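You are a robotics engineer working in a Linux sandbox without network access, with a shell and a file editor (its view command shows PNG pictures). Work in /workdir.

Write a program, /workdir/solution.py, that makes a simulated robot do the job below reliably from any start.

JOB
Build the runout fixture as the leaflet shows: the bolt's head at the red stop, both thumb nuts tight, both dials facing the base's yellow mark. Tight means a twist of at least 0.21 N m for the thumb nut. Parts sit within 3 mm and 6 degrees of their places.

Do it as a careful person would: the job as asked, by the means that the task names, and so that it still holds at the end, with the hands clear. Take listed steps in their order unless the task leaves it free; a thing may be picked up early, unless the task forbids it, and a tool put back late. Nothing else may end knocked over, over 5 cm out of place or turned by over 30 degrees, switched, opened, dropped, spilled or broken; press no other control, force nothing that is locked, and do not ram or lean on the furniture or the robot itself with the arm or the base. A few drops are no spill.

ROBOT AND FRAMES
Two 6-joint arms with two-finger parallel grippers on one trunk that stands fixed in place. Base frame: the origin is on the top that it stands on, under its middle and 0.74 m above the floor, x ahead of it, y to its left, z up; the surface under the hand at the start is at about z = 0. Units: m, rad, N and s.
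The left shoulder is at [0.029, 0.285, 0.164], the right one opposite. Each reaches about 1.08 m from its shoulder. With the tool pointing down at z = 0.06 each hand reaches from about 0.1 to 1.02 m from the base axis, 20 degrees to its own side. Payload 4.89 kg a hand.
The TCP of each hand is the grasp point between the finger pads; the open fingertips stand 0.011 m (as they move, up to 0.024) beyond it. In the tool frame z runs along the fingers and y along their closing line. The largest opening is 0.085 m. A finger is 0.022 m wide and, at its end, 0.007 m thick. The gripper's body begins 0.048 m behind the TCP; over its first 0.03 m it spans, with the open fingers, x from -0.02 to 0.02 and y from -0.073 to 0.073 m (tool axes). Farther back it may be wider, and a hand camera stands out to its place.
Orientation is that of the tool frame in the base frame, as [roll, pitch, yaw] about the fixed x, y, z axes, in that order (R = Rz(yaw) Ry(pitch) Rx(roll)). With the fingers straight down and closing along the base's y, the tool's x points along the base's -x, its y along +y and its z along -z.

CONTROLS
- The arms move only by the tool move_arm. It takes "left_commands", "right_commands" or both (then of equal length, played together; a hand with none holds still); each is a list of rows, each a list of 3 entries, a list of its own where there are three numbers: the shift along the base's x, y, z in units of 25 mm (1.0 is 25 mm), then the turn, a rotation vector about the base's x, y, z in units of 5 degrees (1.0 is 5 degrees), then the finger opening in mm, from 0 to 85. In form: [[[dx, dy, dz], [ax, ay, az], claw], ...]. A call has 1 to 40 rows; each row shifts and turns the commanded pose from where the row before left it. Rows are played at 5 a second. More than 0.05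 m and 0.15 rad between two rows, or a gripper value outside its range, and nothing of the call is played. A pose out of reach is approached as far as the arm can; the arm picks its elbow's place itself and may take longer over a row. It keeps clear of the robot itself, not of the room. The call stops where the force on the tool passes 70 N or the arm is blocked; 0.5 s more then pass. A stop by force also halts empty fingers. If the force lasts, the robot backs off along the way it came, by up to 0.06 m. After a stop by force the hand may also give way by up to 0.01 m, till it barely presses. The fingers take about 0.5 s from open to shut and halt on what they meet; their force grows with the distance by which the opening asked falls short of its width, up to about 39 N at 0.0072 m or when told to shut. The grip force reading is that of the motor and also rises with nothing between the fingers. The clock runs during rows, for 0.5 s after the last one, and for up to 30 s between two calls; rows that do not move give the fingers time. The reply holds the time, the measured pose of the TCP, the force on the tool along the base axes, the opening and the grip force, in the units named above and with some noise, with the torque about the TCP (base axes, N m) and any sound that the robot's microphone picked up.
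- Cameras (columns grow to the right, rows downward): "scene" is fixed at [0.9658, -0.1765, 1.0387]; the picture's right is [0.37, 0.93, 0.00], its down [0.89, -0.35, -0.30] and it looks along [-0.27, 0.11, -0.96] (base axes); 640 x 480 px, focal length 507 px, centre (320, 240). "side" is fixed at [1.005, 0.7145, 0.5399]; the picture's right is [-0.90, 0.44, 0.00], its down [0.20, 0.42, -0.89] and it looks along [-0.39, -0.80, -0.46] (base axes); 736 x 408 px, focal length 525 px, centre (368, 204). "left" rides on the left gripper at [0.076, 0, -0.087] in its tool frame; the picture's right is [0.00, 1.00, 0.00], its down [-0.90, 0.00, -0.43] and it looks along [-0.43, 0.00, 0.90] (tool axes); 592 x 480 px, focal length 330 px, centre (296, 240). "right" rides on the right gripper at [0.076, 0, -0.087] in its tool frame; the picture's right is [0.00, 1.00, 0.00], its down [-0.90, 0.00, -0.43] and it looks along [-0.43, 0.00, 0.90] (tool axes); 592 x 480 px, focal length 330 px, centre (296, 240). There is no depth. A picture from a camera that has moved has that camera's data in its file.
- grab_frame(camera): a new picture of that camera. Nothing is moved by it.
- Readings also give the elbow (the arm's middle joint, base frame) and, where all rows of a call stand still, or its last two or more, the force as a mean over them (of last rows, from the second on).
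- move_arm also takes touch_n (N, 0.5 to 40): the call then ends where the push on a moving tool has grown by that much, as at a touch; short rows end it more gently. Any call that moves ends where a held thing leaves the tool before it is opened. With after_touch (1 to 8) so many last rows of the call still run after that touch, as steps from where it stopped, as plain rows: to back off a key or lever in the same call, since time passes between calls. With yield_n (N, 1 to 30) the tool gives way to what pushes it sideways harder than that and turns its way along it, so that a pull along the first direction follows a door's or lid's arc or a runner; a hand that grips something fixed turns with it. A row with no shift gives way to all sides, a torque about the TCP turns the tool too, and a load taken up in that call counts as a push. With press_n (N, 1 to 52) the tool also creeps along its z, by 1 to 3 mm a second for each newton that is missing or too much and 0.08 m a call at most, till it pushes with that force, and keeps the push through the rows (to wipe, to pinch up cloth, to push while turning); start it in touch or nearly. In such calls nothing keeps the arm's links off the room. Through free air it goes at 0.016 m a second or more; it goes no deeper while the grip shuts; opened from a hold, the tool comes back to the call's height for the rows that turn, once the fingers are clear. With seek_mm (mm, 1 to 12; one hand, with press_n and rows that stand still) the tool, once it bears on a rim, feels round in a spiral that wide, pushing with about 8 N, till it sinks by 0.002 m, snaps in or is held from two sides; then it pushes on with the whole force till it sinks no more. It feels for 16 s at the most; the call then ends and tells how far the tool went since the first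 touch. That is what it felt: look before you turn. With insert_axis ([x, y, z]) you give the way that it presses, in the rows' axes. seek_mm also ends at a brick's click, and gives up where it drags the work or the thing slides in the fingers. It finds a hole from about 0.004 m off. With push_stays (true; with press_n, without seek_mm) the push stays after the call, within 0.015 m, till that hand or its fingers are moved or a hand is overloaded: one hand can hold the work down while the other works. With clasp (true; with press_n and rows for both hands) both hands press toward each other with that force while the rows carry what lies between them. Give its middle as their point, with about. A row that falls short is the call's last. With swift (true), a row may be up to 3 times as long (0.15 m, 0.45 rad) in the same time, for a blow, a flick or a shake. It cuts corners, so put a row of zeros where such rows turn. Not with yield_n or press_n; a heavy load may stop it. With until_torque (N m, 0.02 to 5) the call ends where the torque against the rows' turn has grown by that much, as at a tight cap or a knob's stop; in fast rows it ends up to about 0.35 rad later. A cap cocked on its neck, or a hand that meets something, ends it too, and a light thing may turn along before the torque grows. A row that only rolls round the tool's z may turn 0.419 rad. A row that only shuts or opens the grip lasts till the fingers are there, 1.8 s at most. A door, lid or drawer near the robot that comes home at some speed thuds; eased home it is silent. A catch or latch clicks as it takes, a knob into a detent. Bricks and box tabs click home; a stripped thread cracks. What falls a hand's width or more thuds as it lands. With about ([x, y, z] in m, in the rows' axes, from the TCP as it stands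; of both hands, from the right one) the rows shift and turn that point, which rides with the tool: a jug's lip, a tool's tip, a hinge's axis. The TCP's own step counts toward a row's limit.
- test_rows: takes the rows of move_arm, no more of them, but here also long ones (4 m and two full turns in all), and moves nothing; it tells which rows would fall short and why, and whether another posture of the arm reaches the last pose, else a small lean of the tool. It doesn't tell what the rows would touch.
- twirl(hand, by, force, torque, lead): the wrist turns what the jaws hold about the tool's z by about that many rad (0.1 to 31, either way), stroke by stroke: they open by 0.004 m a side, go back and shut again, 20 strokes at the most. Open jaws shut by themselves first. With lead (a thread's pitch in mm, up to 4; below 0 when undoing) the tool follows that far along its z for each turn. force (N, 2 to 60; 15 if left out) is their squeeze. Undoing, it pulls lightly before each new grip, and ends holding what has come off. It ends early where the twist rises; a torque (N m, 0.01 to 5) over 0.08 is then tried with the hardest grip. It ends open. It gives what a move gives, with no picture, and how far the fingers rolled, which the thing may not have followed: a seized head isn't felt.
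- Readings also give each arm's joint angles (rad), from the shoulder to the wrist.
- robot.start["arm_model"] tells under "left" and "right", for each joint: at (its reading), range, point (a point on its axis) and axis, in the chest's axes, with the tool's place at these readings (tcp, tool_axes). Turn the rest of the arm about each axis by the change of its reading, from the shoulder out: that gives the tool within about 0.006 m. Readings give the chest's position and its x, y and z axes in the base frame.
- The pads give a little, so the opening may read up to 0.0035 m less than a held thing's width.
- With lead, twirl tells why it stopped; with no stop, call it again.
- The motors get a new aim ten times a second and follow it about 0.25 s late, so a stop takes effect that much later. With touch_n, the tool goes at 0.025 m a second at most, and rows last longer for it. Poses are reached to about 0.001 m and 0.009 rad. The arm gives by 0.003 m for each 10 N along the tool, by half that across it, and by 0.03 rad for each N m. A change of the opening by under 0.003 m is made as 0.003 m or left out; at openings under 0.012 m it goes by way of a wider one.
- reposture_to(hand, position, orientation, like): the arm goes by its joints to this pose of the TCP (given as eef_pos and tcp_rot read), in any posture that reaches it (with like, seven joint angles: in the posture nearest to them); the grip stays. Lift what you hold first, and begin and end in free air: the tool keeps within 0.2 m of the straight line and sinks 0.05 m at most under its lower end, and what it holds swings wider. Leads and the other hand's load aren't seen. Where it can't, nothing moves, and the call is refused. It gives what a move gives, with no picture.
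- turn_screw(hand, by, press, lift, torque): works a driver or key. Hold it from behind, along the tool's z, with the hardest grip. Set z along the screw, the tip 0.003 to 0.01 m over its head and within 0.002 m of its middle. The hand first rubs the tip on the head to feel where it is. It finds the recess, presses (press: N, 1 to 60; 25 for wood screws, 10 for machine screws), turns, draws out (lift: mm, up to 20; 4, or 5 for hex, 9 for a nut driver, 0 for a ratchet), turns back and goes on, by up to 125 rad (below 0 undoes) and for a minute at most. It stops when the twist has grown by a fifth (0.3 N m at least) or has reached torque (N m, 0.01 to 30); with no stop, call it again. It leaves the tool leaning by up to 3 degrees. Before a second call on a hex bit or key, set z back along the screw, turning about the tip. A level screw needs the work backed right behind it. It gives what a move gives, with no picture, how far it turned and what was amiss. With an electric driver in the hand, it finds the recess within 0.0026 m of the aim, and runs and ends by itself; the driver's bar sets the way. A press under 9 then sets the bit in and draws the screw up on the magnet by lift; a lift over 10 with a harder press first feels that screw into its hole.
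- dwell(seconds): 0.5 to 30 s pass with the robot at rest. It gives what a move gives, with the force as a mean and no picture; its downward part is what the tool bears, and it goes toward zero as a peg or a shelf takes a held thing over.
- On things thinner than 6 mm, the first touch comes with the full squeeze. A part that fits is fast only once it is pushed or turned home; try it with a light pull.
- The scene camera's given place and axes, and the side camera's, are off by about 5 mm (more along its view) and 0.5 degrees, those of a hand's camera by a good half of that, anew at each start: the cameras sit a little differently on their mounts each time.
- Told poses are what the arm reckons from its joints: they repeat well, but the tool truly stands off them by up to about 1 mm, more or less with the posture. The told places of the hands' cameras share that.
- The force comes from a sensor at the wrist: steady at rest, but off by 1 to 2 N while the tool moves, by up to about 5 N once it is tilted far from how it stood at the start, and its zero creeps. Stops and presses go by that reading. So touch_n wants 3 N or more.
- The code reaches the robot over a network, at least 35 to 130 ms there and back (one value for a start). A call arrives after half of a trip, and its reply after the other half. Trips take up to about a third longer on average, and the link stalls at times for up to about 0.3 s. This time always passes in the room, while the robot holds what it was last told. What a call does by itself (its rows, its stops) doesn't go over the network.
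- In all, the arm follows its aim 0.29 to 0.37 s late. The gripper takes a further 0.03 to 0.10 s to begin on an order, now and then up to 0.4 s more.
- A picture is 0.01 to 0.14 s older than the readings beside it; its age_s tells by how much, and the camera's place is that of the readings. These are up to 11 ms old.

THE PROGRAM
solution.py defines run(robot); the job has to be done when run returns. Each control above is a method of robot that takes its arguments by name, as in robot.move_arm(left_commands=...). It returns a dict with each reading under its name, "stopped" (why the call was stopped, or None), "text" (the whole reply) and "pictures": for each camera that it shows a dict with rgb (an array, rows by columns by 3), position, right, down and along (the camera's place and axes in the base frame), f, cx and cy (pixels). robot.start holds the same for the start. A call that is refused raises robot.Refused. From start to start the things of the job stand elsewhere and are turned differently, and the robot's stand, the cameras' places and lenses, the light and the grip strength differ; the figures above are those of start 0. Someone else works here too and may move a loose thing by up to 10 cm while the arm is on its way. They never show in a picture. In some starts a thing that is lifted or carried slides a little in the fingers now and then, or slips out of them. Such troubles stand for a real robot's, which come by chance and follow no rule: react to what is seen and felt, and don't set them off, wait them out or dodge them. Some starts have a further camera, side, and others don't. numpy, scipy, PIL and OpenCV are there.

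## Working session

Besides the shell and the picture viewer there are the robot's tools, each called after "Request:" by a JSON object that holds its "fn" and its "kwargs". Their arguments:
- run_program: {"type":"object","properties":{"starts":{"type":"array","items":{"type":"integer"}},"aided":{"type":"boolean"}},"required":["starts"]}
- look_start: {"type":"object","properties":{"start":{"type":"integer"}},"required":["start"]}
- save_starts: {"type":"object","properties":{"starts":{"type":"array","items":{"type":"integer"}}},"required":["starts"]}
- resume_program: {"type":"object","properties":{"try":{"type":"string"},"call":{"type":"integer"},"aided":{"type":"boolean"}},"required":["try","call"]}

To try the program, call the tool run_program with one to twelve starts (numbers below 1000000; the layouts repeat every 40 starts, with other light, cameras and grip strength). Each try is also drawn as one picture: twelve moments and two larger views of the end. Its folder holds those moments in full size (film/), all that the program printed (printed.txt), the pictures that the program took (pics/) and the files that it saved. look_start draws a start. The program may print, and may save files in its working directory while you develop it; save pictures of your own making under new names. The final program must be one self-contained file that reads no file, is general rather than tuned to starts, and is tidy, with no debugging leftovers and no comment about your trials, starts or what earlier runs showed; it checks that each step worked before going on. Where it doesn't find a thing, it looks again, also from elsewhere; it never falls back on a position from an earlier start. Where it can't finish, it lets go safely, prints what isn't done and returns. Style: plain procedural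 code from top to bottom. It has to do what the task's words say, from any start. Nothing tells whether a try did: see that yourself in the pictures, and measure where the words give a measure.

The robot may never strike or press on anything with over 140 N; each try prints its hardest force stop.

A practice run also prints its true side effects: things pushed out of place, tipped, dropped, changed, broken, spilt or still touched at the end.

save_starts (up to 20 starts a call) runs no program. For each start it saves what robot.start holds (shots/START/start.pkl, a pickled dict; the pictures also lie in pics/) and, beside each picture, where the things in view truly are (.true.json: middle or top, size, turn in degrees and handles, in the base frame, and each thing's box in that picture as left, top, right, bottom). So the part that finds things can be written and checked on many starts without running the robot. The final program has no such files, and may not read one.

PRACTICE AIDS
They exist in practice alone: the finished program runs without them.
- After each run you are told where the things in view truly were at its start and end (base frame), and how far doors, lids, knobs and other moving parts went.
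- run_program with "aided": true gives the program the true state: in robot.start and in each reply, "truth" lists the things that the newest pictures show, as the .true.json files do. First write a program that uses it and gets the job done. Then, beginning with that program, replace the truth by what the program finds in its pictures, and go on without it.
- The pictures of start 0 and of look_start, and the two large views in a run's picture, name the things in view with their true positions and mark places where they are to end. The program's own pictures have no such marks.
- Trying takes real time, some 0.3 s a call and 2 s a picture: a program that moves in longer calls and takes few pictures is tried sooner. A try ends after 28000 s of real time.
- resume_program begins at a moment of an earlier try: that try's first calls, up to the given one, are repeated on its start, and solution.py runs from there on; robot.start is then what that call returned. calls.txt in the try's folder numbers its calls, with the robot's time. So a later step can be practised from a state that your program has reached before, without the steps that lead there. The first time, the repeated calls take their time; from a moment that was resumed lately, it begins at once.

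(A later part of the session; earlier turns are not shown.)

```bash
cd /workdir && cat src/f_room.py src/g_move.py
```

```text
# ---------------------------------------------------------------- room for the hand and the arm

MAP_LOW, MAP_SIZE = np.array([-0.5, -0.85]), (950, 1700)
MARGINS = (12, 6, 3, 1)


def map_cells(points):
    index = np.clip(np.rint((points[:, :2] - MAP_LOW) / MM).astype(int), 0, np.array(MAP_SIZE) - 1)
    return index[:, 0], index[:, 1]


def room_map(job, without=None):
    """The height of the bench at each millimetre, with the things on it widened by each of the margins."""
    heights = np.zeros(MAP_SIZE, np.float32)
    if len(job.clutter):
        np.maximum.at(heights, map_cells(job.clutter), job.clutter[:, 2])
        heights = cv2.dilate(heights, np.ones((11, 11), np.uint8))
    for other in job.things:
        if other is not without and other.state != "held":
            points = apply(other.pose, other.model.skin)
            np.maximum.at(heights, map_cells(points), points[:, 2].astype(np.float32))
    wide = {m: cv2.dilate(heights, cv2.getStructuringElement(cv2.MORPH_ELLIPSE if m > 1 else cv2.MORPH_RECT, (2 * m + 1,) * 2))
            for m in MARGINS}
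    index = np.argwhere(wide[3][::6, ::6] > 0.03) * 6
    tops = np.c_[index * MM + MAP_LOW, wide[3][tuple(index.T)]]
    return Record(heights=wide, tops=cKDTree(np.vstack([tops, -Z])), shunned=job.shunned, known={})


def headroom(room, points, margin):
    """How far the points could sink before one of them touches."""
    return (points[:, 2] - room.heights[margin][map_cells(points)]).min()


def failures(room, arm, pose):
    """How often something has gone wrong with this hand at, above or below about this pose."""
    gaps = [gap(pose, other) for name, other in room.shunned if name == arm.name]
    return sum(norm(by[:2]) < 0.02 and norm(turn) < 0.35 for by, turn in gaps)


def fingertip(width):
    """How far the fingertips stand beyond the TCP at this opening, in millimetres."""
    return np.sqrt(57.5 ** 2 - (width / 2 - 5.5) ** 2) - 33


@lru_cache(None)
def fingers(opening, shut):
    """The solids that the fingers sweep between two openings (mm), in the tool frame."""
    inner, outer, tip, root = shut / 2, opening / 2, fingertip(shut), fingertip(opening)
    link = [(inner + 1, tip - 38), (7, -85), (70, -92), (max(68, outer + 32), -62), (outer + 32, tip - 45), (outer + 14, tip - 38)]
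    return [solid for side in (EYE, spin(Z, 180)) for solid in (
        block((-11, 11), (inner, outer + 7), (root - 37.5, tip), place=side, skin=2.5, pitch=99),
        block((-9, 9), (inner, outer + 14), (root - 42, tip - 6), place=side, skin=3.5, pitch=99),
        prism(cv2.convexHull(np.float32(link))[:, 0], -19, 19, side @ ALONG_X, skin=5, pitch=99))]


PALM = np.vstack([solid.skin for solid in (
    prism([(22, -48), (-22, -48), (-42, -82), (42, -82)], -20, 20, ALONG_X, skin=5), rod(78, -190, -85, skin=8),
    block((-53, -30), (-14, 14), (-122, -80), skin=5), block((35, 100), (-17, 17), (-120, -78), skin=5))])


@lru_cache(None)
def hand_points(opening, shut):
    return np.vstack([PALM] + [solid.skin for solid in fingers(opening, shut)])


def joint_frames(arm, angles):
    """How each joint has moved the rest of the arm, in the bench frame."""
    frames = [inverse(arm.bench) @ arm.chest]
    for point, axis, turn in zip(arm.points, arm.axes, angles - arm.zero):
        step = frame(turn=axis * turn)
        step[:3, 3] = point - step[:3, :3] @ point
        frames.append(frames[-1] @ step)
    return np.array(frames[1:])


def joint_lines(arm, frames):
    return (np.einsum("nij,nj->ni", frames[:, :3, :3], arm.points) + frames[:, :3, 3],
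            np.einsum("nij,nj->ni", frames[:, :3, :3], arm.axes))


def solve(arm, pose):
    """The joint angles for a tool pose in the arm's usual posture, or None."""
    angles = arm.zero.copy()
    for _ in range(30):
        frames = joint_frames(arm, angles)
        tool = frames[-1] @ arm.tool
        error = np.concatenate(gap(tool, pose))
        points, axes = joint_lines(arm, frames)
        if norm(error) < 2e-3:
            angles[-1] = (angles[-1] + np.pi) % (2 * np.pi) - np.pi
            inside = (angles > arm.ranges[:, 0] + 0.1) & (angles < arm.ranges[:, 1] - 0.1)
            return angles if (inside | (norm(axes) == 0)).all() else None
        if abs(error[3:] @ axes[-1]) > 0.5:
            angles[-1] += error[3:] @ axes[-1]
            continue
        slopes = np.c_[np.cross(axes, tool[:3, 3] - points), axes]
        step = slopes @ np.linalg.solve(slopes.T @ slopes + 1e-4 * np.eye(6), error)
        angles[:-1] = np.clip(angles + step / max(1, abs(step).max() / 0.4), *arm.ranges.T)[:-1]
        angles[-1] += step[-1] / max(1, abs(step).max() / 0.4)
    return None


def arm_clearance(arm, room, angles):
    """The least distance from the arm's links to the table and the things on it."""
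    points, axes = joint_lines(arm, joint_frames(arm, angles))
    elbow = points[3] + (points[1] - points[3]) @ axes[1] * axes[1]
    wrist = points[6] + (points[5] - points[6]) @ axes[6] * axes[6]
    links = [(points[1], elbow, 0.052), (elbow, points[3], 0.06), (points[3], points[4], 0.045),
             (points[4], points[5], 0.055), (points[5], wrist, 0.055)]
    centres = np.vstack([np.linspace(a, b, 20) for a, b, _ in links])
    return (np.minimum(room.tops.query(centres)[0], centres[:, 2] - 0.03) - np.repeat([link[2] for link in links], 20)).min()


# ---------------------------------------------------------------- moving and looking

DOWN = spin(Y, 180)


def read(arm, reply):
    arm.told = frame(reply[arm.name + "_eef_pos"], Rotation.from_euler("xyz", reply[arm.name + "_tcp_rot"]).as_rotvec())
    arm.pose = inverse(arm.bench) @ arm.told
    arm.angles = np.array(reply[arm.name + "_joint angles"])
    arm.width = reply[arm.name + "_gripper_width"] / MM
    arm.force = np.array(reply[arm.name + "_wrist_force"])
    arm.torque, arm.squeeze = np.array(reply[arm.name + "_ft_torque"]), reply[arm.name + "_grasp_force"]  # dev


def camera_pose(picture):
    return frame(picture["position"], Rotation.from_matrix(np.c_[picture["right"], picture["down"], picture["along"]]).as_rotvec())


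def make_arm(start, name, side):
    """bench: the bench frame as this arm reckons it. aim: its commanded pose. mount: its camera in the tool frame."""
    model = start["arm_model"][name]
    chest = frame(start["chest position"], Rotation.from_matrix(np.transpose(start["chest axes"])).as_rotvec())
    arm = Record(name=name, side=side, bench=EYE, chest=chest, opening=85, load=None, grip=None, parked=False,
                 zero=np.array(model["at"]), ranges=np.array(model["range"]),
                 points=np.array(model["point"]), axes=np.array(model["axis"]),
                 tool=frame(model["tcp"], Rotation.from_matrix(np.transpose(model["tool_axes"])).as_rotvec()))
    read(arm, start)
    arm.aim = arm.told
    arm.mount = arm.told_mount = inverse(arm.told) @ camera_pose(start["pictures"][name])
    return arm


def move(job, arm, poses, opening=None, stride=40, rest=0, **options):
    """Leads the tool through the poses in rows of at most `stride` mm. Returns why it stopped early, or None."""
    arm.opening = arm.opening if opening is None else opening
    arm.parked = False
    rows = []
    for pose in poses:
        by, turn = gap(arm.aim, arm.bench @ pose)
        count = int(max(norm(by) / (stride * MM), norm(turn) / 0.14)) + 1
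        rows += [[(by / count / 0.025).tolist(), (np.degrees(turn) / count / 5).tolist(), float(arm.opening)]] * count
        arm.aim = arm.bench @ pose
    rows += [[[0, 0, 0], [0, 0, 0], float(arm.opening)]] * rest
    for first in range(0, len(rows), 40):
        reply = job.robot.move_arm(**{arm.name + "_commands": rows[first:first + 40]}, **options)
        read(arm, reply)
        if reply["stopped"]:
            break
    trace(job, arm, reply, rows, options)  # dev
    by, turn = gap(arm.aim, arm.told)
    adrift = reply["stopped"] or "press_n" in options or norm(by) > 4 * MM or norm(turn) > 0.03
    arm.aim = arm.told if adrift else moved(arm.aim, 0.2 * by, 0.2 * turn)
    if arm.load and arm.width < 3:
        part, arm.load = arm.load, None
        part.pose = arm.pose @ inverse(arm.grip)
        raise forget(job, part, "slipped out of the fingers")
    if arm.load and abs(arm.width - arm.grip_width) > 4:
        arm.grip_width = arm.width
        raise Trouble(f"the {arm.load.name} has turned in the fingers")
    return reply["stopped"]


def aimed(arm):
    return inverse(arm.bench) @ arm.aim


def carried_points(arm):
    """The hand's outline, with what it holds, in the tool frame."""
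    if arm.load is None:
        return hand_points(round(arm.opening), round(arm.opening))
    return np.vstack([hand_points(round(arm.width), round(arm.width)), apply(inverse(arm.grip), arm.load.model.skin[::3])])


def route(arm, room, target, points):
    """Poses that lead up, across and down to the target, just high enough for the hand and the arm to clear everything."""
    end, start = solve(arm, target), aimed(arm)
    if end is None:
        raise Trouble(f"the {arm.name} arm cannot reach there")
    by = target[:3, 3] - start[:3, 3]
    count = int(max(norm(by[:2]) / 0.04, abs(end - arm.angles).max() / 0.13)) + 1
    shares = np.arange(count + 1) / count
    path = [start] + [joint_frames(arm, arm.angles + share * (end - arm.angles))[-1] @ arm.tool for share in shares[1:-1]] + [target]
    path = [moved(pose, start[:3, 3] + share * by - pose[:3, 3]) for pose, share in zip(path, shares)]
    safe = max(pose[2, 3] - headroom(room, apply(pose, points), 12) for pose in path) + 15 * MM
    needed = min(0, *(arm_clearance(arm, room, angles) for angles in (arm.angles, end))) - 2 * MM
    for height in safe + np.arange(0, 0.3, 0.04):
        heights = np.interp(shares, (0, 1), (max(height, start[2, 3]), max(height, target[2, 3])))
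        across = [moved(pose, (z - pose[2, 3]) * Z) for pose, z in zip(path, heights)]
        postures = [solve(arm, pose) for pose in across[1:-1:2]]
        if all(angles is None or arm_clearance(arm, room, angles) > needed for angles in postures):
            return across[:1] * 2 * int(height > start[2, 3]) + across[1:] + [across[-1], target] * int(height > target[2, 3])
    raise Trouble(f"the {arm.name} arm finds no free way")


def go(job, arm, target, opening=None, rest=0):
    points = carried_points(arm)
    if opening is not None:
        points = np.vstack([points, hand_points(opening, opening)])
    stopped = move(job, arm, route(arm, room_map(job), target, points), opening, stride=45, rest=rest)
    if stopped or norm(gap(arm.pose, target)[0]) > 5 * MM:
        job.shunned.append((arm.name, target))
        raise Trouble(f"the {arm.name} arm did not get there ({stopped or 'it fell short'})")


def park(job, arm):
    if not arm.parked:
        room = room_map(job)
        poses = [inverse(arm.bench) @ frame([0.3, y * arm.side, 0.42]) @ DOWN for y in (0.6, 0.55, 0.5, 0.45, 0.4)]
        go(job, arm, min(poses, key=lambda pose: arm_ease(room, pose, arm)[0]))
        arm.parked = True


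def travel(job, arm, target, opening=None, rest=0):
    """Takes the hand to a pose, once the other arm is out of the way."""
    for other in job.arms:
        if other is not arm:
            park(job, other)
    go(job, arm, target, opening, rest)


def take_view(job, arm):
    picture = job.robot.grab_frame(camera=arm.name)["pictures"][arm.name]
    told = camera_pose(picture) @ inverse(arm.told_mount)
    told[:3, 3] = arm.told[:3, 3]
    corners = [apply(inverse(arm.mount), solid.corners) for solid in fingers(round(arm.width) + 2, round(arm.width))]
    view = make_view(picture, inverse(arm.bench) @ told @ arm.mount, [c[:, :2] / np.maximum(c[:, 2:], 0.01) for c in corners])
    view.open[-50:] = 0
    view.told = told
    keep_view(job, arm, view)  # dev
    return view


def heading(pose):
    """The tool's turn about the vertical in degrees; at zero the hand camera is on the robot's side of it."""
    return np.degrees(np.arctan2(-pose[0, 1], pose[1, 1]))


def look_from(job, arm, eye, yaw, pitch=0):
    """A view with the camera at that place, or as near to it as the hand and the arm find room; None if they don't."""
    room = room_map(job)
    pose = spin(Z, yaw) @ spin(Y, pitch) @ DOWN
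    pose[:3, 3] = eye - pose[:3, :3] @ arm.mount[:3, 3]
    for _ in range(8):
        pose = moved(pose, max(0, 15 * MM - headroom(room, apply(pose, carried_points(arm)), 12)) * Z)
        angles = solve(arm, pose)
        if angles is not None and arm_clearance(arm, room, angles) > 3 * MM and not failures(room, arm, pose):
            travel(job, arm, pose, rest=1)
            return take_view(job, arm)
        pose = moved(pose, 0.025 * unit(np.array([0, 0.1 * arm.side, pose[2, 3]]) - pose[:3, 3]))
    return None


def look_at_base(job, arm, looks):
    views = []
    for yaw, pitch, distance in looks:
        ray = (spin(Z, yaw * arm.side) @ spin(Y, pitch - 15))[:3, 2]
        views.append(look_from(job, arm, BASE_TOP * MM * Z + distance * ray, yaw * arm.side, pitch))
    return [view for view in views if view]


def calibrate_arm(arm, base_views, other_views=()):
    arm.mount, arm.bench, score = calibrate(base_views, [view.told for view in base_views], arm.mount, arm.bench)
    print("calibrated", arm.name, arm.bench[:3, 3], np.concatenate(gap(arm.told_mount, arm.mount)) * 1000, score)  # dev
    arm.pose = inverse(arm.bench) @ arm.told
    for view in [*base_views, *other_views]:
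        view.pose = inverse(arm.bench) @ view.told @ arm.mount
    if score < 0.45:
        raise Stuck("the base is not seen clearly")


def sweep(job, arm, aside=0):
    """Views of this arm's half of the table: outward along the back, then inward along the front."""
    looks = ([(-0.02, y, -90) for y in steps(0.13, 0.49, 0.1)] + [(-0.08, 0.42, -30), (0.08, 0.38, 30)]
             + [(0.16, y, 90) for y in steps(0.01, 0.37, 0.1)[::-1]])
    views = [look_from(job, arm, np.array([x + aside, (y + aside) * arm.side, 0.3]), yaw * arm.side) for x, y, yaw in looks]
    return [view for view in views if view]


def survey(job):
    """Finds the base, calibrates both hand cameras on it, and finds everything else on the table."""
    views = []
    for arm in job.arms:
        if not job.things:
            for x, y in (0.45, 0), (0.42, -0.1), (0.42, 0.1), (0.52, 0):
                base, score = find_base(look_from(job, arm, np.array([x, y, 0.47]), 0, 10))
                if score > 0.4:
                    break
            else:
                raise Stuck("the base was not found")
            for each in job.arms:
                each.bench = base
            job.things = [thing("holder", model, pose, "fixed") for model, pose in HOLDERS]
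            views.append(take_view(job, arm))
            leaflet = thing("leaflet", LEAFLET, find_leaflet(views), "fixed")
            job.things.append(leaflet)
        base_views = look_at_base(job, arm, [(0, 0, 0.2), (0, 28, 0.22), (-60, 10, 0.21), (-100, -20, 0.24)])
        own = sweep(job, arm)
        base_views += look_at_base(job, arm, [(100, -20, 0.24), (60, 10, 0.21)])
        calibrate_arm(arm, base_views, own + (views if arm is job.arms[0] else []))
        views += base_views + own
        leaflet.pose = find_leaflet(views[:1] + views_of(views, leaflet.pose[:3, 3] + 0.21 * Y, 4)
                                    + views_of(views, leaflet.pose[:3, 3] - 0.21 * Y, 4))
    job.clutter = find_clutter(views)
    identify(job, views)
```

```bash
cd /workdir && cat src/h_plan.py
```

```text
# ---------------------------------------------------------------- choosing grips

EASY = 3


@lru_cache(None)
def grips(name):
    """The ways to grip a part: for each turn of the tool in the part's frame, the tool's places, the firmest first."""
    sort, ways = KINDS[name], []
    offsets = lattice(np.arange(-12, 13, 3), [0], np.r_[-2:6, 6:20:2]) * MM
    for held in sort.holds:
        middle = held.patch.mean(0)
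        for lean, flip in lattice(np.arange(0, 360, 7.5), [0, 180] if len(sort.turns) == 1 else [0]):
            turn = held.place @ spin(Y, lean) @ DOWN @ spin(Z, flip)
            local = ((held.patch - middle) @ turn[:3, :3])[None] - offsets[:, None]
            covered, after_sliding = (((abs(local[..., 0]) < 11.1 * MM) & (local[..., 2] < end * MM)).mean(1) for end in (0.1, -6.9))
            costs = held.cost + 2.5 * (1 - covered) + 0.8 * (1 - after_sliding) + 15 * abs(offsets[:, 0]) + 15 * offsets[:, 2]
            origins = middle + (offsets - fingertip(held.width) * MM * Z) @ turn[:3, :3].T
            skin = sort.model.skin[::5] @ turn[:3, :3]
            behind = skin[abs(skin[:, 0] - middle @ turn[:3, 0]) < 35 * MM, 2].min() - origins @ turn[:3, 2]
            places = [(costs[i], moved(turn, origins[i])) for i in np.argsort(costs) if covered[i] > 0.4 and behind[i] > -45 * MM]
            skin = apply(inverse(places[0][1]), sort.model.skin[::5]) if places else None
            if places and all(depth_in(solid, skin).max() < MM for solid in fingers(held.width + 16, held.width)):
                ways.append(Record(turn=turn, width=held.width, places=places, origins=np.array([p[:3, 3] for _, p in places])))
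    return ways


def tilt(pose):
    return np.degrees(np.arccos(np.clip(-pose[..., 2, 2], -1, 1)))


def way_out(pose):
    """The direction nearest to straight up in which open fingers slide off what they held."""
    return unit(Z - pose[2, 1] * pose[:3, 1])


def maybe_free(room, pose, way):
    """A rough test of all the places of one way to grip a part at this pose: where might the hand have room?"""
    key = pose.round(4).tobytes(), id(way)
    if key not in room.known:
        points = hand_points(min(85, way.width + 6), way.width)[::13] @ (pose @ way.turn)[:3, :3].T
        cloud = (apply(pose, way.origins)[:, None] + points).reshape(-1, 3)
        room.known[key] = (cloud[:, 2] > room.heights[1][map_cells(cloud)] + MM).reshape(len(way.origins), -1).all(1)
    return room.known[key]


def hand_ease(room, pose, width):
    """What it costs to have the hand at this pose (more where it is tight), and how far it may open there."""
    key = pose.round(4).tobytes(), width
    if key not in room.known:
        room.known[key] = np.inf, 0
        for cost, margin, spare in (1.6, 1, 6), (0.8, 3, 8), (0.3, 3, 14), (0, 6, 16):
            points = apply(pose, hand_points(min(85, width + spare), width))
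            if headroom(room, points, margin) < 1.4 * MM or headroom(room, points + 20 * MM * way_out(pose), margin) < 0:
                break
            room.known[key] = cost, min(85, width + spare)
    return room.known[key]


def arm_ease(room, pose, arm):
    """What it costs to have the arm at this pose, and its joint angles there."""
    key = pose.round(4).tobytes(), arm.name
    if key not in room.known:
        angles = solve(arm, pose)
        clearance = -1 if angles is None else arm_clearance(arm, room, angles)
        room.known[key] = (np.inf, arm.zero) if clearance < -15 * MM else (
            60 * max(0, 15 * MM - clearance) + 200 * max(0, -clearance) + max(0, abs(angles[-1]) - 2.6)
            + 20 * max(0, -arm.side * (arm.bench @ pose)[1, 3] - 0.22) + 2 * failures(room, arm, pose), angles)
    return room.known[key]


def plan_carry(room, arms, name, pose, goals, extras, most_tilt, limit=np.inf):
    """The easiest way to take a part from a pose to one of the goals, each with its extra cost; None if there is none."""
    starts, goals, options = pose @ np.array(KINDS[name].alike), np.array(goals), []
    for way in grips(name):
        taking, leaving = starts @ way.turn, goals @ way.turn
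        ending = np.where(tilt(leaving) < most_tilt + 1, (tilt(leaving) / 50) ** 2 + extras, np.inf)
        for k in np.flatnonzero(tilt(taking) < 65) if ending.min() < np.inf else ():
            turning = np.arccos(np.clip((leaving[:, :3, :3] * taking[k, :3, :3]).sum((1, 2)) / 2 - 0.5, -1, 1))
            for arm in arms:
                least = ((tilt(taking[k]) / 50) ** 2 + 2 * max(0, -arm.side * pose[1, 3])
                         + 0.12 * norm(gap(arm.pose, taking[k])[1]) + ending + 0.12 * turning)
                options.append((least.min() + way.places[0][0], least, way, starts[k], arm))
    best = None
    for lowest, least, way, start, arm in sorted(options, key=lambda option: option[0]):
        for k in np.flatnonzero(maybe_free(room, start, way)) if lowest < limit else ():
            firmness, grip = way.places[k]
            reach, angles = arm_ease(room, start @ way.places[0][1], arm)
            spent = firmness + reach + 0.12 * max(0, abs(angles - arm.angles).max() - np.pi)
            for end in np.argsort(least):
                if least[end] + spent >= limit:
                    break
                if maybe_free(room, goals[end], way)[k]:
                    there, final = arm_ease(room, goals[end] @ way.places[0][1], arm)
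                    cost = least[end] + spent + there + 0.3 * max(0, abs(final - angles).max() - np.pi)
                    tight, opening = hand_ease(room, start @ grip, way.width) if cost < limit else (np.inf, 0)
                    cramped, release = hand_ease(room, goals[end] @ grip, way.width) if cost + tight < limit else (np.inf, 0)
                    if cost + tight + cramped < limit:
                        best = Record(cost=cost + tight + cramped, arm=arm, start=start, grip=grip, width=way.width,
                                      opening=opening, release=release, goal=goals[end], choice=end)
                        limit = best.cost - 0.03
    return best


def free_spots(room, part):
    """A few points on the mat with much room about them."""
    space = cv2.distanceTransform(np.uint8(room.heights[3] < (MAT_TOP + 1) * MM), cv2.DIST_L2, 5)
    spots = lattice(*(steps(low + 40, high - 40, 10) for low, high in MAT), [MAT_TOP]) * MM
    worth = np.minimum(space[map_cells(spots)], 70) - 60 * norm(spots - part.pose[:3, 3]) - 30 * abs(spots[:, 1])
    chosen = []
    for spot in spots[np.argsort(-worth)]:
        if len(chosen) < 4 and all(norm(spot - other) > 0.06 for other in chosen + [part.pose[:3, 3]]):
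            chosen.append(spot)
    return chosen


def free_places(room, part):
    """Poses for the part at the free spots, in each way that it can lie."""
    sort = KINDS[part.name]
    places = [resting(sort.model, frame(spot) @ spin(Z, yaw) @ frame(turn=turn_between(rest, Z)), MAT_TOP)
              for spot in free_spots(room, part) for rest in sort.rests for yaw in range(0, 360, 30)]
    return [place for place in places if headroom(room, apply(place, sort.model.skin), 6) > -MM]


def plan_step(room, arms, part, goals, most_tilt):
    """The next carry on a part's way to one of the goals: straight there, or to a free place for a new grip.
    With no goals, the part is only to be taken out of the way."""
    direct = plan_carry(room, arms, part.name, part.pose, goals, 0, most_tilt) if len(goals) else None
    places = [] if direct and direct.cost < EASY + 1 + tilt(direct.goal @ direct.grip) / 30 else free_places(room, part)
    later = np.array([EASY + 5 * (1 - place[2, 2]) * (part.name != "dial") for place in places])
    settled = (later > EASY + 1) | (len(goals) == 0)
    for count in range(25 if places else 0):
        aside = plan_carry(room, arms, part.name, part.pose, places, later + 20 * (count == 24) * ~settled, 60,
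                           direct.cost if direct else np.inf)
        if aside is None:
            break
        if settled[aside.choice]:
            aside.final = False
            return aside
        onward = plan_carry(room, arms, part.name, aside.goal, goals, 0, most_tilt)
        later[aside.choice] += max(0, (onward.cost if onward else 12) - 1 - most_tilt / 40)
        settled[aside.choice] = True
    if direct:
        direct.final = True
    return direct
```

```bash
cd /workdir && cat src/i_carry.py src/j_job.py src/dev_hooks.py
```

```text
# ---------------------------------------------------------------- carrying one part

SINK = [0, 0, -1]
NUT_TORQUE = 0.3
PUSHED = ("dowel", "stop", "column")
WASHER_DROP = 6


def close_views(job, arm, point, yaw, height=175):
    """Near views of a point, from both sides and from behind."""
    eyes = apply(frame(point) @ spin(Z, yaw), np.array([(-0.1, -0.37, 1), (-0.1, 0.37, 1), (-0.6, 0, 0.95)]) * height * MM)
    if norm(eyes[1] - arm.pose[:3, 3]) < norm(eyes[0] - arm.pose[:3, 3]):
        eyes = eyes[[1, 0, 2]]
    return [view for view in (look_from(job, arm, eye, yaw) for eye in eyes) if view]


def locate(job, arm, part, yaw):
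    """Corrects the poses of a part and of its loose neighbours from near by."""
    views = close_views(job, arm, part.pose[:3, 3], yaw, 230 if part.model.radius > 0.08 else 175)
    for other in sorted(near(job.things, part.pose[:3, 3], 0.05), key=lambda t: t is part):
        if other is part or other.state == "loose" and norm(other.pose[:3, 3] - part.pose[:3, 3]) < 0.08:
            pose, score = fit_part(other.name, other.pose, views, others_than(job, other), (6, 4, 3, 2, 1.5, 1, 1))
            note("located", other.name, pose, other.pose, score)  # dev
            if score > KINDS[other.name].sure:
                other.pose = pose
            elif other is part:
                raise forget(job, part, "is not where it was")


def across_ray(view, pose, by):
    return norm(np.cross(by, unit(pose[:3, 3] - view.pose[:3, 3])))


def still_there(job, arm, part):
    """Whether one picture from where the hand is shows the part at its pose."""
    view = take_view(job, arm)
    pose, score = fit(part.model, part.pose, [view], near(others_than(job, part), part.pose[:3, 3], 0.05), (3, 2, 1.5, 1))
    note("glance", part.name, pose, part.pose, score)  # dev
    return score > KINDS[part.name].sure - 0.08 and across_ray(view, pose, gap(pose, part.pose)[0]) < 2 * MM


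def clear_above(room, pose, points, way):
    """The pose drawn back along the way till the points are well above everything."""
    while headroom(room, apply(pose, points), 3) < 8 * MM:
        pose = moved(pose, 2 * MM * way)
    return pose


def height_over(arm, pose):
    return arm.pose[2, 3] - pose[2, 3]


def take(job, part, plan):
    """Grips a part and notes how it looks between the fingers."""
    arm, grasp = plan.arm, plan.start @ plan.grip
    hover = clear_above(room_map(job), grasp, hand_points(plan.opening, 0), way_out(grasp))
    travel(job, arm, hover, plan.opening, rest=1)
    if not still_there(job, arm, part):
        raise forget(job, part, "has been moved")
    if part.name == "washer":
        move(job, arm, [moved(grasp, -4 * MM * Z)], stride=3, touch_n=4)
    else:
        move(job, arm, [grasp], stride=5, touch_n=6)
    if height_over(arm, grasp) > 2.5 * MM:
        job.shunned.append((arm.name, grasp))
        raise forget(job, part, "could not be reached: the fingers met something")
    move(job, arm, [], 0, rest=2)
    if abs(arm.width - plan.width) > 3.5:
        width = arm.width
        job.shunned.append((arm.name, grasp))
        move(job, arm, [], plan.opening, rest=1)
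        raise forget(job, part, f"was missed: the fingers shut to {width:.0f} mm")
    arm.load, arm.grip_width, part.state = part, arm.width, "held"
    arm.grip = plan.grip @ frame(apply(inverse(grasp), arm.pose[:3, 3]) * [1, 0, 1])
    view = take_view(job, arm)
    arm.snapshot = snapshot(view, part.model, view.pose @ inverse(arm.grip @ arm.mount), near(job.things, part.pose[:3, 3], 0.03))


def has_slid(job, arm):
    """Looks at the part between the fingers and corrects the grip if it has slid along the pads or turned on them."""
    view, held = take_view(job, arm), inverse(arm.grip)
    view.pose = arm.mount
    best, score = held, fit(arm.snapshot, held, [view], (), (1,), np.eye(6)[[0, 2, 4]])[1]
    for turns, freedom, surer in ((0,), [0, 2], 0.06), ((-16, -8, 0, 8, 16), [0, 2, 4], 0.1):
        guesses = [moved(shift(x, 0, z) @ held, turn=np.radians(turn) * Y) for x, z, turn in lattice((0, -4, 4), (0, 4, 8), turns)]
        pose, rival = max((fit(arm.snapshot, guess, [view], freedom=np.eye(6)[freedom]) for guess in guesses), key=lambda found: found[1])
        note(f"slide {score:.2f}", arm.load.name, pose, held, rival)  # dev
        if rival > score + surer:
            best, score = pose, rival
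    if score < 0.2:
        raise Trouble(f"the {arm.load.name} lies askew in the fingers")
    arm.grip = inverse(best)
    return best is not held


def let_go(job, arm, opening):
    """Opens the fingers and draws them off."""
    part, here = arm.load, arm.pose
    part.pose, part.state, arm.load = here @ inverse(arm.grip), "loose", None
    move(job, arm, [], opening, rest=2)
    move(job, arm, [clear_above(room_map(job), aimed(arm), hand_points(opening, 0), way_out(here))], stride=12, rest=1)


def put(job, plan):
    """Lifts the held part, brings it to its goal and lets go once it is felt to be in place."""
    arm, part, room = plan.arm, plan.arm.load, room_map(job)
    depth = -headroom(room, apply(plan.goal, part.model.skin), 1)
    inserted = depth > 4 * MM
    goal = shift(0, 1.8 * (part.name == "bolt" and inserted), 0) @ plan.goal
    move(job, arm, [moved(aimed(arm), 25 * MM * Z)], stride=8)
    for _ in range(4):
        travel(job, arm, clear_above(room, goal @ arm.grip, carried_points(arm), Z), rest=1)
        if has_slid(job, arm):
            continue
        target = goal @ arm.grip
        move(job, arm, [moved(target, -3 * MM * Z)], stride=4, touch_n=4)
        note("lowered", part.name, arm.pose, target, depth * 1000)  # dev
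        if not inserted or part.name in ("nut", "bolt") or slide_in(job, arm, target, depth):
            break
    else:
        job.shunned.append((arm.name, goal @ arm.grip))
        raise Trouble(f"the {part.name} does not go into its place")
    if inserted and part.name == "nut":
        tighten(job, arm, target)
    if inserted and part.name == "bolt":
        move(job, arm, [moved(plan.goal @ arm.grip, height_over(arm, target) * Z)], rest=1)
    let_go(job, arm, plan.release)
    if inserted and part.name in PUSHED:
        push_home(job, arm, part, plan.goal)


def slide_in(job, arm, target, depth):
    """Presses the held part down, feeling round for the hole where it bears on a rim. Tells whether it went in."""
    mouth, sinking = min(depth - 2.5 * MM, 12 * MM), True
    for _ in range(5):
        before = height_over(arm, target)
        if before < (1.5 * MM if sinking else mouth):
            break
        if sinking:
            move(job, arm, [], rest=8, press_n=16, yield_n=1.5, insert_axis=SINK)
            note("pressed", arm.load.name, arm.pose, target, 0)  # dev
            sinking = before - 4 * MM > height_over(arm, target) > mouth
        else:
            move(job, arm, [], rest=2, press_n=16, seek_mm=5, insert_axis=SINK)
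            note("sought", arm.load.name, arm.pose, target, 0)  # dev
            if height_over(arm, target) > before - 4 * MM:
                break
    return height_over(arm, target) < mouth


def top_press(part, goal, hand):
    """The hand's pose when its shut fingertips rest on the part at its goal."""
    return moved(hand, goal[:3, 3] + (part.model.corners[:, 2].max() + fingertip(0) * MM) * Z - hand[:3, 3])


def push_home(job, arm, part, goal):
    """Presses on the part's top with the shut fingertips till it is at its height."""
    home = top_press(part, goal, aimed(arm))
    move(job, arm, [moved(home, height_over(arm, home) * Z)], 0, rest=1)
    move(job, arm, [home], stride=4, touch_n=4)
    for force in 24, 36, 50:
        move(job, arm, [], rest=7, press_n=force, yield_n=1.5)
        note("pushed", part.name, arm.pose, home, force)  # dev
        if height_over(arm, home) < 0.8 * MM:
            break
    part.pose = moved(goal, height_over(arm, home) * Z)
    move(job, arm, [moved(aimed(arm), 25 * MM * Z)], 28, stride=12, rest=1)


def twirl(job, arm, by):
    reply = job.robot.twirl(hand=arm.name, by=by, force=15, torque=NUT_TORQUE * (1 if by > 0 else 2), lead=1.5 * np.sign(by))
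    read(arm, reply)
    arm.aim = arm.told
    note(f"twirled {reply['fingers rolled']} {reply['stopped']} w{arm.width}", "nut", arm.pose, arm.pose, 0)  # dev
    return reply["stopped"] or ""


def tighten(job, arm, target):
    """Screws the held nut down and notes whether the torque was reached."""
    for _ in range(5):
        stopped = twirl(job, arm, 31)
        if stopped or height_over(arm, target) < -4 * MM:
            break
    arm.load.tight = "torque asked" in stopped


def finish(job, part, plan):
    """Drives home a part that already stands in its place. A nut that went tight too early is first eased back."""
    arm = plan.arm
    if part.name == "nut":
        take(job, part, plan)
        if part.tight:
            twirl(job, arm, -7)
        tighten(job, arm, plan.goal @ arm.grip)
        let_go(job, arm, plan.release)
    else:
        travel(job, arm, moved(top_press(part, plan.goal, plan.goal @ plan.grip), 25 * MM * Z), 0)
        push_home(job, arm, part, plan.goal)


def is_at(part, goal):
    if KINDS[part.name].round:
        return norm(gap(part.pose, goal)[0]) < 2.6 * MM and abs(part.pose[:3, 2] @ goal[:3, 2]) > np.cos(np.radians(10))
    misses = [gap(part.pose @ turn, goal) for turn in KINDS[part.name].alike]
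    return any(norm(by) < 2.6 * MM and norm(turn) < np.radians(5) for by, turn in misses)


def confirm(job, arm, part, goal):
    """Makes sure by sight where a part lies that has just been let go."""
    if not (is_at(part, goal) and still_there(job, arm, part)):
        locate(job, arm, part, heading(arm.pose))


def carry(job, part, goals, most_tilt=0):
    """Takes a part one step toward one of the goals, or out of the way if there are none. Tells whether it found a way."""
    drop = shift(0, 0, WASHER_DROP * (part.name == "washer"))
    goals = [drop @ goal for goal in goals]
    plan = plan_step(room_map(job, part), job.arms, part, goals, most_tilt)
    if plan:
        locate(job, plan.arm, part, heading(plan.start @ plan.grip))
        plan = plan_step(room_map(job, part), [plan.arm], part, goals, most_tilt)
    if not plan:
        return False
    print("plan", part.name, plan.arm.name, plan.final, round(plan.cost, 1), tilt(plan.start @ plan.grip).round(), tilt(plan.goal @ plan.grip).round(), plan.width, plan.opening, plan.release, (inverse(plan.grip)[:3, 3] * 1000).round())  # dev
    if plan.final and part.name in (*PUSHED, "nut") and is_started(part.pose, plan.goal):
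        finish(job, part, plan)
    else:
        take(job, part, plan)
        put(job, plan)
    if plan.final and part.name == "washer":
        part.pose = plan.goal = inverse(drop) @ plan.goal
    confirm(job, plan.arm, part, plan.goal)
    return True


# ---------------------------------------------------------------- the job

MOST_ROUNDS = 100


def loose(job, name=None):
    return [t for t in job.things if name in (None, t.name) and t.state == "loose"]


def steps_left(job):
    return [(name, goal) for name, goal in STEPS if not any(t.state == "set" and t.pose is goal for t in job.things)]


def tick_off(job):
    """Counts a step as done once its part has been seen in place and, if it is a nut, felt to be tight."""
    for name, goal in steps_left(job):
        for part in [t for t in loose(job, name) if is_at(t, goal) and (t.tight or name != "nut")][:1]:
            part.pose, part.state = goal, "set"
            job.sweeps = 0


def arm_for(job, point):
    return job.arms[int(point[1] > 0)] if abs(point[1]) > 0.1 else min(job.arms, key=lambda arm: arm.parked)


def look_around(job, point, yaw):
    """Looks for the lost parts within a hand's breadth of a point, on the table and on the fixture."""
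    arm = arm_for(job, point)
    spot = np.r_[np.clip(point[:2], TABLE_LOW + 0.1, TABLE_HIGH - 0.1), 0]
    views = close_views(job, arm, spot, yaw * arm.side, 270) + close_views(job, arm, spot, (yaw - 90) * arm.side, 270)
    identify(job, views, spot[:2] - 0.16, spot[:2] + 0.16, (0, MAT_TOP, BASE_TOP))
    identify(job, views, np.array([-0.06, -0.17]), np.array([0.06, 0.17]), (42, 56, 70, 112))


def look_everywhere(job, aside):
    views = [view for arm in job.arms for view in sweep(job, arm, aside)]
    identify(job, views, floors=(0, MAT_TOP, BASE_TOP))


def look_for_lost(job):
    """Makes the next search for a lost part: about the point where it was, or all over the table."""
    (point, variation), *job.searches = job.searches
    if point is None:
        look_everywhere(job, variation)
    else:
        look_around(job, point, variation)
    if not missing(job, job.doubted[-1].name):
        job.searches = []


def inspect(job):
    """Looks again at the fitted parts that no later one covers; one that is out of place counts as loose again."""
    fitted = [t for _, goal in STEPS for t in job.things if t.pose is goal]
    for number, part in enumerate(fitted):
        goal = part.pose
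        if all(norm(apply(t.pose, t.model.skin)[:, :2] - goal[:2, 3]).min() > 2 * MM for t in fitted[number + 1:]):
            arm = arm_for(job, goal[:3, 3])
            locate(job, arm, part, 45 * arm.side)
            if is_at(part, goal):
                part.pose = goal
            else:
                part.state = "loose"


def burden(job, part):
    """A loose part that lies over this one, or None."""
    own = apply(part.pose, part.model.skin[::3])
    below = cKDTree(own[:, :2])
    for other in near(loose(job), part.pose[:3, 3], part.model.radius, part):
        points = apply(other.pose, other.model.skin[::3])
        over = below.query(points[:, :2])[0] < 1.5 * MM
        under = cKDTree(points[:, :2]).query(own[:, :2])[0] < 1.5 * MM
        if over.sum() > 5 and points[over, 2].mean() > own[under, 2].mean() + 2 * MM:
            return other
    return None


def on_base(part):
    return (abs(apply(part.pose, part.model.skin)[:, :2]) < np.array([40, 150]) * MM).all(1).any()


def next_part(job, name, goal):
    """The part to move next and its goals. Dials are stood on their posts first, where they can be gripped from above;
    what lies on the base or on a wanted part is taken out of the way."""
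    lying = [dial for dial in loose(job, "dial") if dial.pose[2, 2] < 0.9]
    strays = [t for t in loose(job) if t.name != name and on_base(t)]
    part = min(lying or strays or loose(job, name),
               key=lambda t: norm(gap(t.pose, goal)[0]) - t.pose[2, 2] ** 2 + 5 * bool(burden(job, t)) - 2 * on_base(t))
    if burden(job, part):
        return burden(job, part), [], 0
    if lying:
        posts = [home for home in KINDS["dial"].homes if not overlaps("dial", home, others_than(job, part))]
        return part, [post @ turn for post in posts for turn in (EYE, spin(Z, 180))], 60
    return part, [] if strays else [goal @ turn for turn in KINDS[name].turns], 0


def advance(job, name, goal):
    """Does the next thing that helps this step on; where the fingers have no room, that is to move a neighbour."""
    part, goals, most_tilt = next_part(job, name, goal)
    if not carry(job, part, goals, most_tilt):
        neighbours = near(loose(job), part.pose[:3, 3], part.model.radius + 0.04, part)
        if not any(carry(job, t, []) for t in sorted(neighbours, key=lambda t: norm(gap(t.pose, part.pose)[0]))):
            raise forget(job, part, "leaves no room for the fingers")


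def set_down(job, arm):
    """Lays what the hand holds on a free part of the mat, if the grip allows in a way in which it lies still."""
    room, part = room_map(job), arm.load
    part.pose = aimed(arm) @ inverse(arm.grip)
    still = [place @ turn for place in free_places(room, part) for turn in KINDS[part.name].alike]
    as_held = [resting(part.model, moved(part.pose, spot - part.pose[:3, 3]), MAT_TOP) for spot in free_spots(room, part)]
    for places, lift in (still, 0), (as_held, 10):
        poses = [shift(0, 0, lift) @ place @ arm.grip for place in places]
        for pose in sorted((pose for pose in poses if tilt(pose) < 62), key=lambda pose: norm(np.r_[gap(arm.pose, pose)])):
            ease, opening = hand_ease(room, pose, round(arm.width))
            if ease < 1 and arm_ease(room, pose, arm)[0] < 1.5:
                travel(job, arm, moved(clear_above(room, pose, carried_points(arm), Z), 30 * MM * Z))
                move(job, arm, [moved(pose, -15 * MM * Z)], stride=4, touch_n=4)
                let_go(job, arm, opening)
                return locate(job, arm, part, heading(arm.pose))
    raise Stuck(f"there is no room to lay the {part.name} down")


def recover(job):
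    """After a mishap: raises the hand at work and sets down what it holds."""
    for arm in job.arms:
        if not arm.parked and arm.pose[2, 3] < 0.22:
            higher = moved(aimed(arm), min(0.07, 0.22 - arm.pose[2, 3]) * Z)
            move(job, arm, [clear_above(room_map(job), higher, carried_points(arm), Z)], stride=10)
        if arm.load:
            set_down(job, arm)


def work(job):
    """Does one round of work. Tells whether the fixture is finished."""
    tick_off(job)
    left = steps_left(job)
    if len(STEPS) - len(left) >= LAST_STEP: return True  # dev
    if job.searches:
        lost_at = job.doubted[-1].pose[:3, 3]
        job.disturbed |= job.doubted[-1].state == "held" and (abs(lost_at[:2]) < (0.12, 0.23)).all()
        look_for_lost(job)
    elif job.disturbed or not left:
        job.disturbed = False
        inspect(job)
        return not steps_left(job)
    elif loose(job, left[0][0]):
        advance(job, *left[0])
    elif job.sweeps < 4:
        job.sweeps += 1
        look_everywhere(job, (0.06, 0.03, -0.03, 0)[job.sweeps - 1])
    else:
        raise Stuck(f"a {left[0][0]} cannot be found")
    checkpoint(job)  # dev
    return False


def build(job):
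    """Works through the steps in the leaflet's order, trying again where something goes wrong."""
    shaken = False
    for _ in range(MOST_ROUNDS):
        try:
            if shaken:
                recover(job)
                shaken = False
            if work(job):
                return
        except (Trouble, job.robot.Refused) as trouble:
            print(f"Trying again: {trouble}.")
            setback(job)  # dev
            shaken = True
    raise Stuck("too much went wrong")


def stand_clear(job):
    """Lays down what a hand still holds and draws both arms back."""
    for _ in range(3):
        try:
            recover(job)
            for arm in job.arms:
                park(job, arm)
            return
        except (Trouble, Stuck, job.robot.Refused) as trouble:
            print(f"Could not stand clear: {trouble}.")


def run(robot):
    job = Record(robot=robot, arms=[make_arm(robot.start, "right", -1), make_arm(robot.start, "left", 1)],
                 things=[], clutter=[], doubted=[], shunned=[], searches=[], sweeps=0, disturbed=False)
    try:
        survey(job)
        build(job)
    except (Trouble, Stuck, robot.Refused) as trouble:
        print(f"Stopped: {trouble}.")
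    stand_clear(job)
    finished(job)  # dev
    left = [name for name, _ in steps_left(job)]
    print("Not fitted: " + ", ".join(left) + "." if left else "The fixture is built.")


# ---- development hooks
import pickle as _pickle, base64 as _b64, time as _time, traceback as _tb, builtins as _bi, resource as _res, os as _os
np.set_printoptions(suppress=True, linewidth=220, precision=1)
_S = Record(calls=0, views=[], time=0, truth=None, setbacks=0, log=None, last=None)


def print(*a):
    _S.log = _S.log or open("log.txt", "w")
    line = " ".join(str(x) for x in a)
    _S.log.write(line + "\n"); _S.log.flush()
    if line.startswith(("Stopped", "Not fitted", "The fix", "END", "Traceback", "Could not")):
        _bi.print(line[-600:])


class _Counted:
    def __init__(self, robot):
        self.robot, self.start, self.Refused = robot, robot.start, robot.Refused

    def __getattr__(self, name):
        def call(**k):
            _S.calls += 1
            r = getattr(self.robot, name)(**k)
            _S.time = r.get("time", _S.time)
            _S.truth = r.get("truth", _S.truth)
            _S.last = r
            return r
        return call


def trace(job, arm, reply, rows, options):
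    short = norm(gap(arm.aim, arm.told)[0]) > 4 * MM
    if options or reply["stopped"] or VERBOSE or short:
        extra = reply["text"] if VERBOSE > 1 or "seek_mm" in options or short and not options else ""
        extra = " ".join(l for l in extra.split("\n") if not l.startswith(("left_", "right_", "chest", "time")))
        print(f"  #{_S.calls} t{_S.time:.0f} {arm.name[0]} n{len(rows)} {options} at{arm.pose[:3, 3] * 1000} err{gap(arm.aim, arm.told)[0] * 1000} F{arm.force} T{arm.torque * 100} g{arm.squeeze} w{arm.width:.1f} {reply['stopped'] or ''} {extra}")


def note(what, name, pose, was, score):
    by, turn = gap(was, pose)
    print(f"  #{_S.calls} t{_S.time:.0f} {what} {name} at{pose[:3, 3] * 1000} d{by * 1000} r{np.degrees(turn)} s{score:.2f}" + (f" up{pose[2, :3]}" if what == "found" else ""))


def _things(job):
    return [(t.name, t.pose, t.state) for t in job.things if t.name != "holder"]


def keep_view(job, arm, view):
    _S.views.append(dict(call=_S.calls, arm=arm.name, told=view.told, f=view.f, centre=view.centre, width=arm.width, grip=arm.grip if arm.load else None,
                         load=arm.load and arm.load.name, bench=arm.bench, mount=arm.mount, things=_things(job), truth=_S.truth))


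def checkpoint(job):
    tick_off(job)
    state = dict(calls=_S.calls, things=_things(job), tight=[t.tight for t in job.things if t.name != "holder"], clutter=job.clutter, searches=job.searches,
                 doubted=[(t.name, t.pose, t.state) for t in job.doubted], shunned=job.shunned, arms=[{k: v for k, v in vars(a).items() if k != "load"} for a in job.arms])
    _pickle.dump(state, open(f"state{_S.calls}.pkl", "wb"))
    _pickle.dump(_S.views, open("views.pkl", "wb"))
    print(f"CHECKPOINT call {_S.calls} done {len(STEPS) - len(steps_left(job))} t{_S.time:.0f} cpu{_time.process_time():.0f} missing {[n for n in KINDS if missing(job, n)]}")


def restore(job):
    if not STATE:
        return None
    state = _pickle.loads(_b64.b64decode(STATE))
    _S.calls = state["calls"]
    job.clutter, job.searches, job.shunned = state["clutter"], state.get("searches", []), state.get("shunned", [])
    job.doubted = [thing(n, KINDS[n].model, p, s) for n, p, s in state.get("doubted", [])]
    job.things = [thing("holder", m, p, "fixed") for m, p in HOLDERS] + [thing(n, LEAFLET if n == "leaflet" else KINDS[n].model, p, s) for n, p, s in state["things"]]
    job.arms = [Record(load=None, **a) for a in state["arms"]]
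    for t in job.things:
        if t.state == "set":
            t.tight = True
            t.pose = min((g for n, g in STEPS if n == t.name), key=lambda g: norm(gap(g, t.pose)[0]))
    return True


_make_arm, _run, _survey, _tighten = make_arm, run, survey, tighten


def make_arm(start, name, side):
    return None if STATE else _make_arm(start, name, side)


def survey(job):
    if QUICK:
        for name, goal in STEPS:
            if name == "nut":
                goal[2, 3] += 7.5 * MM
    if not restore(job):
        _survey(job)
        checkpoint(job)


def tighten(job, arm, target):
    if not QUICK:
        return _tighten(job, arm, target)
    twirl(job, arm, 5)
    arm.load.tight = True


def setback(job):
    _S.setbacks += 1
    print(f"   (at #{_S.calls} t{_S.time:.0f})")
    if _S.setbacks > MOST_SETBACKS:
        raise Stuck("dev: too many setbacks")


def truths(r, job):
    T = r.get("truth")
    if not T:
        return []
    T = T["things"] if isinstance(T, dict) else T
    back = inverse(job.arms[0].bench)
    yaw = np.degrees(gap(EYE, job.arms[0].bench)[1][2])
    return [(t["name"], apply(back, np.array(t["centre"])) * 1000, t.get("tilt"), round((t.get("yaw") or 0) - yaw)) for t in T if "centre" in t]


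def finished(job):
    if "truth" in job.robot.start:
        for t in truths(job.robot.grab_frame(camera="scene"), job):
            print("TRUE", *t)


def run(robot):
    try:
        _run(_Counted(robot))
    except Exception:
        print(_tb.format_exc())
    _pickle.dump(_S.views, open("views.pkl", "wb"))
    print(f"END call {_S.calls} t{_S.time:.0f} cpu{_time.process_time():.0f} setbacks {_S.setbacks} mem {_res.getrusage(0).ru_maxrss // 1000} cores {_os.cpu_count()}")
```

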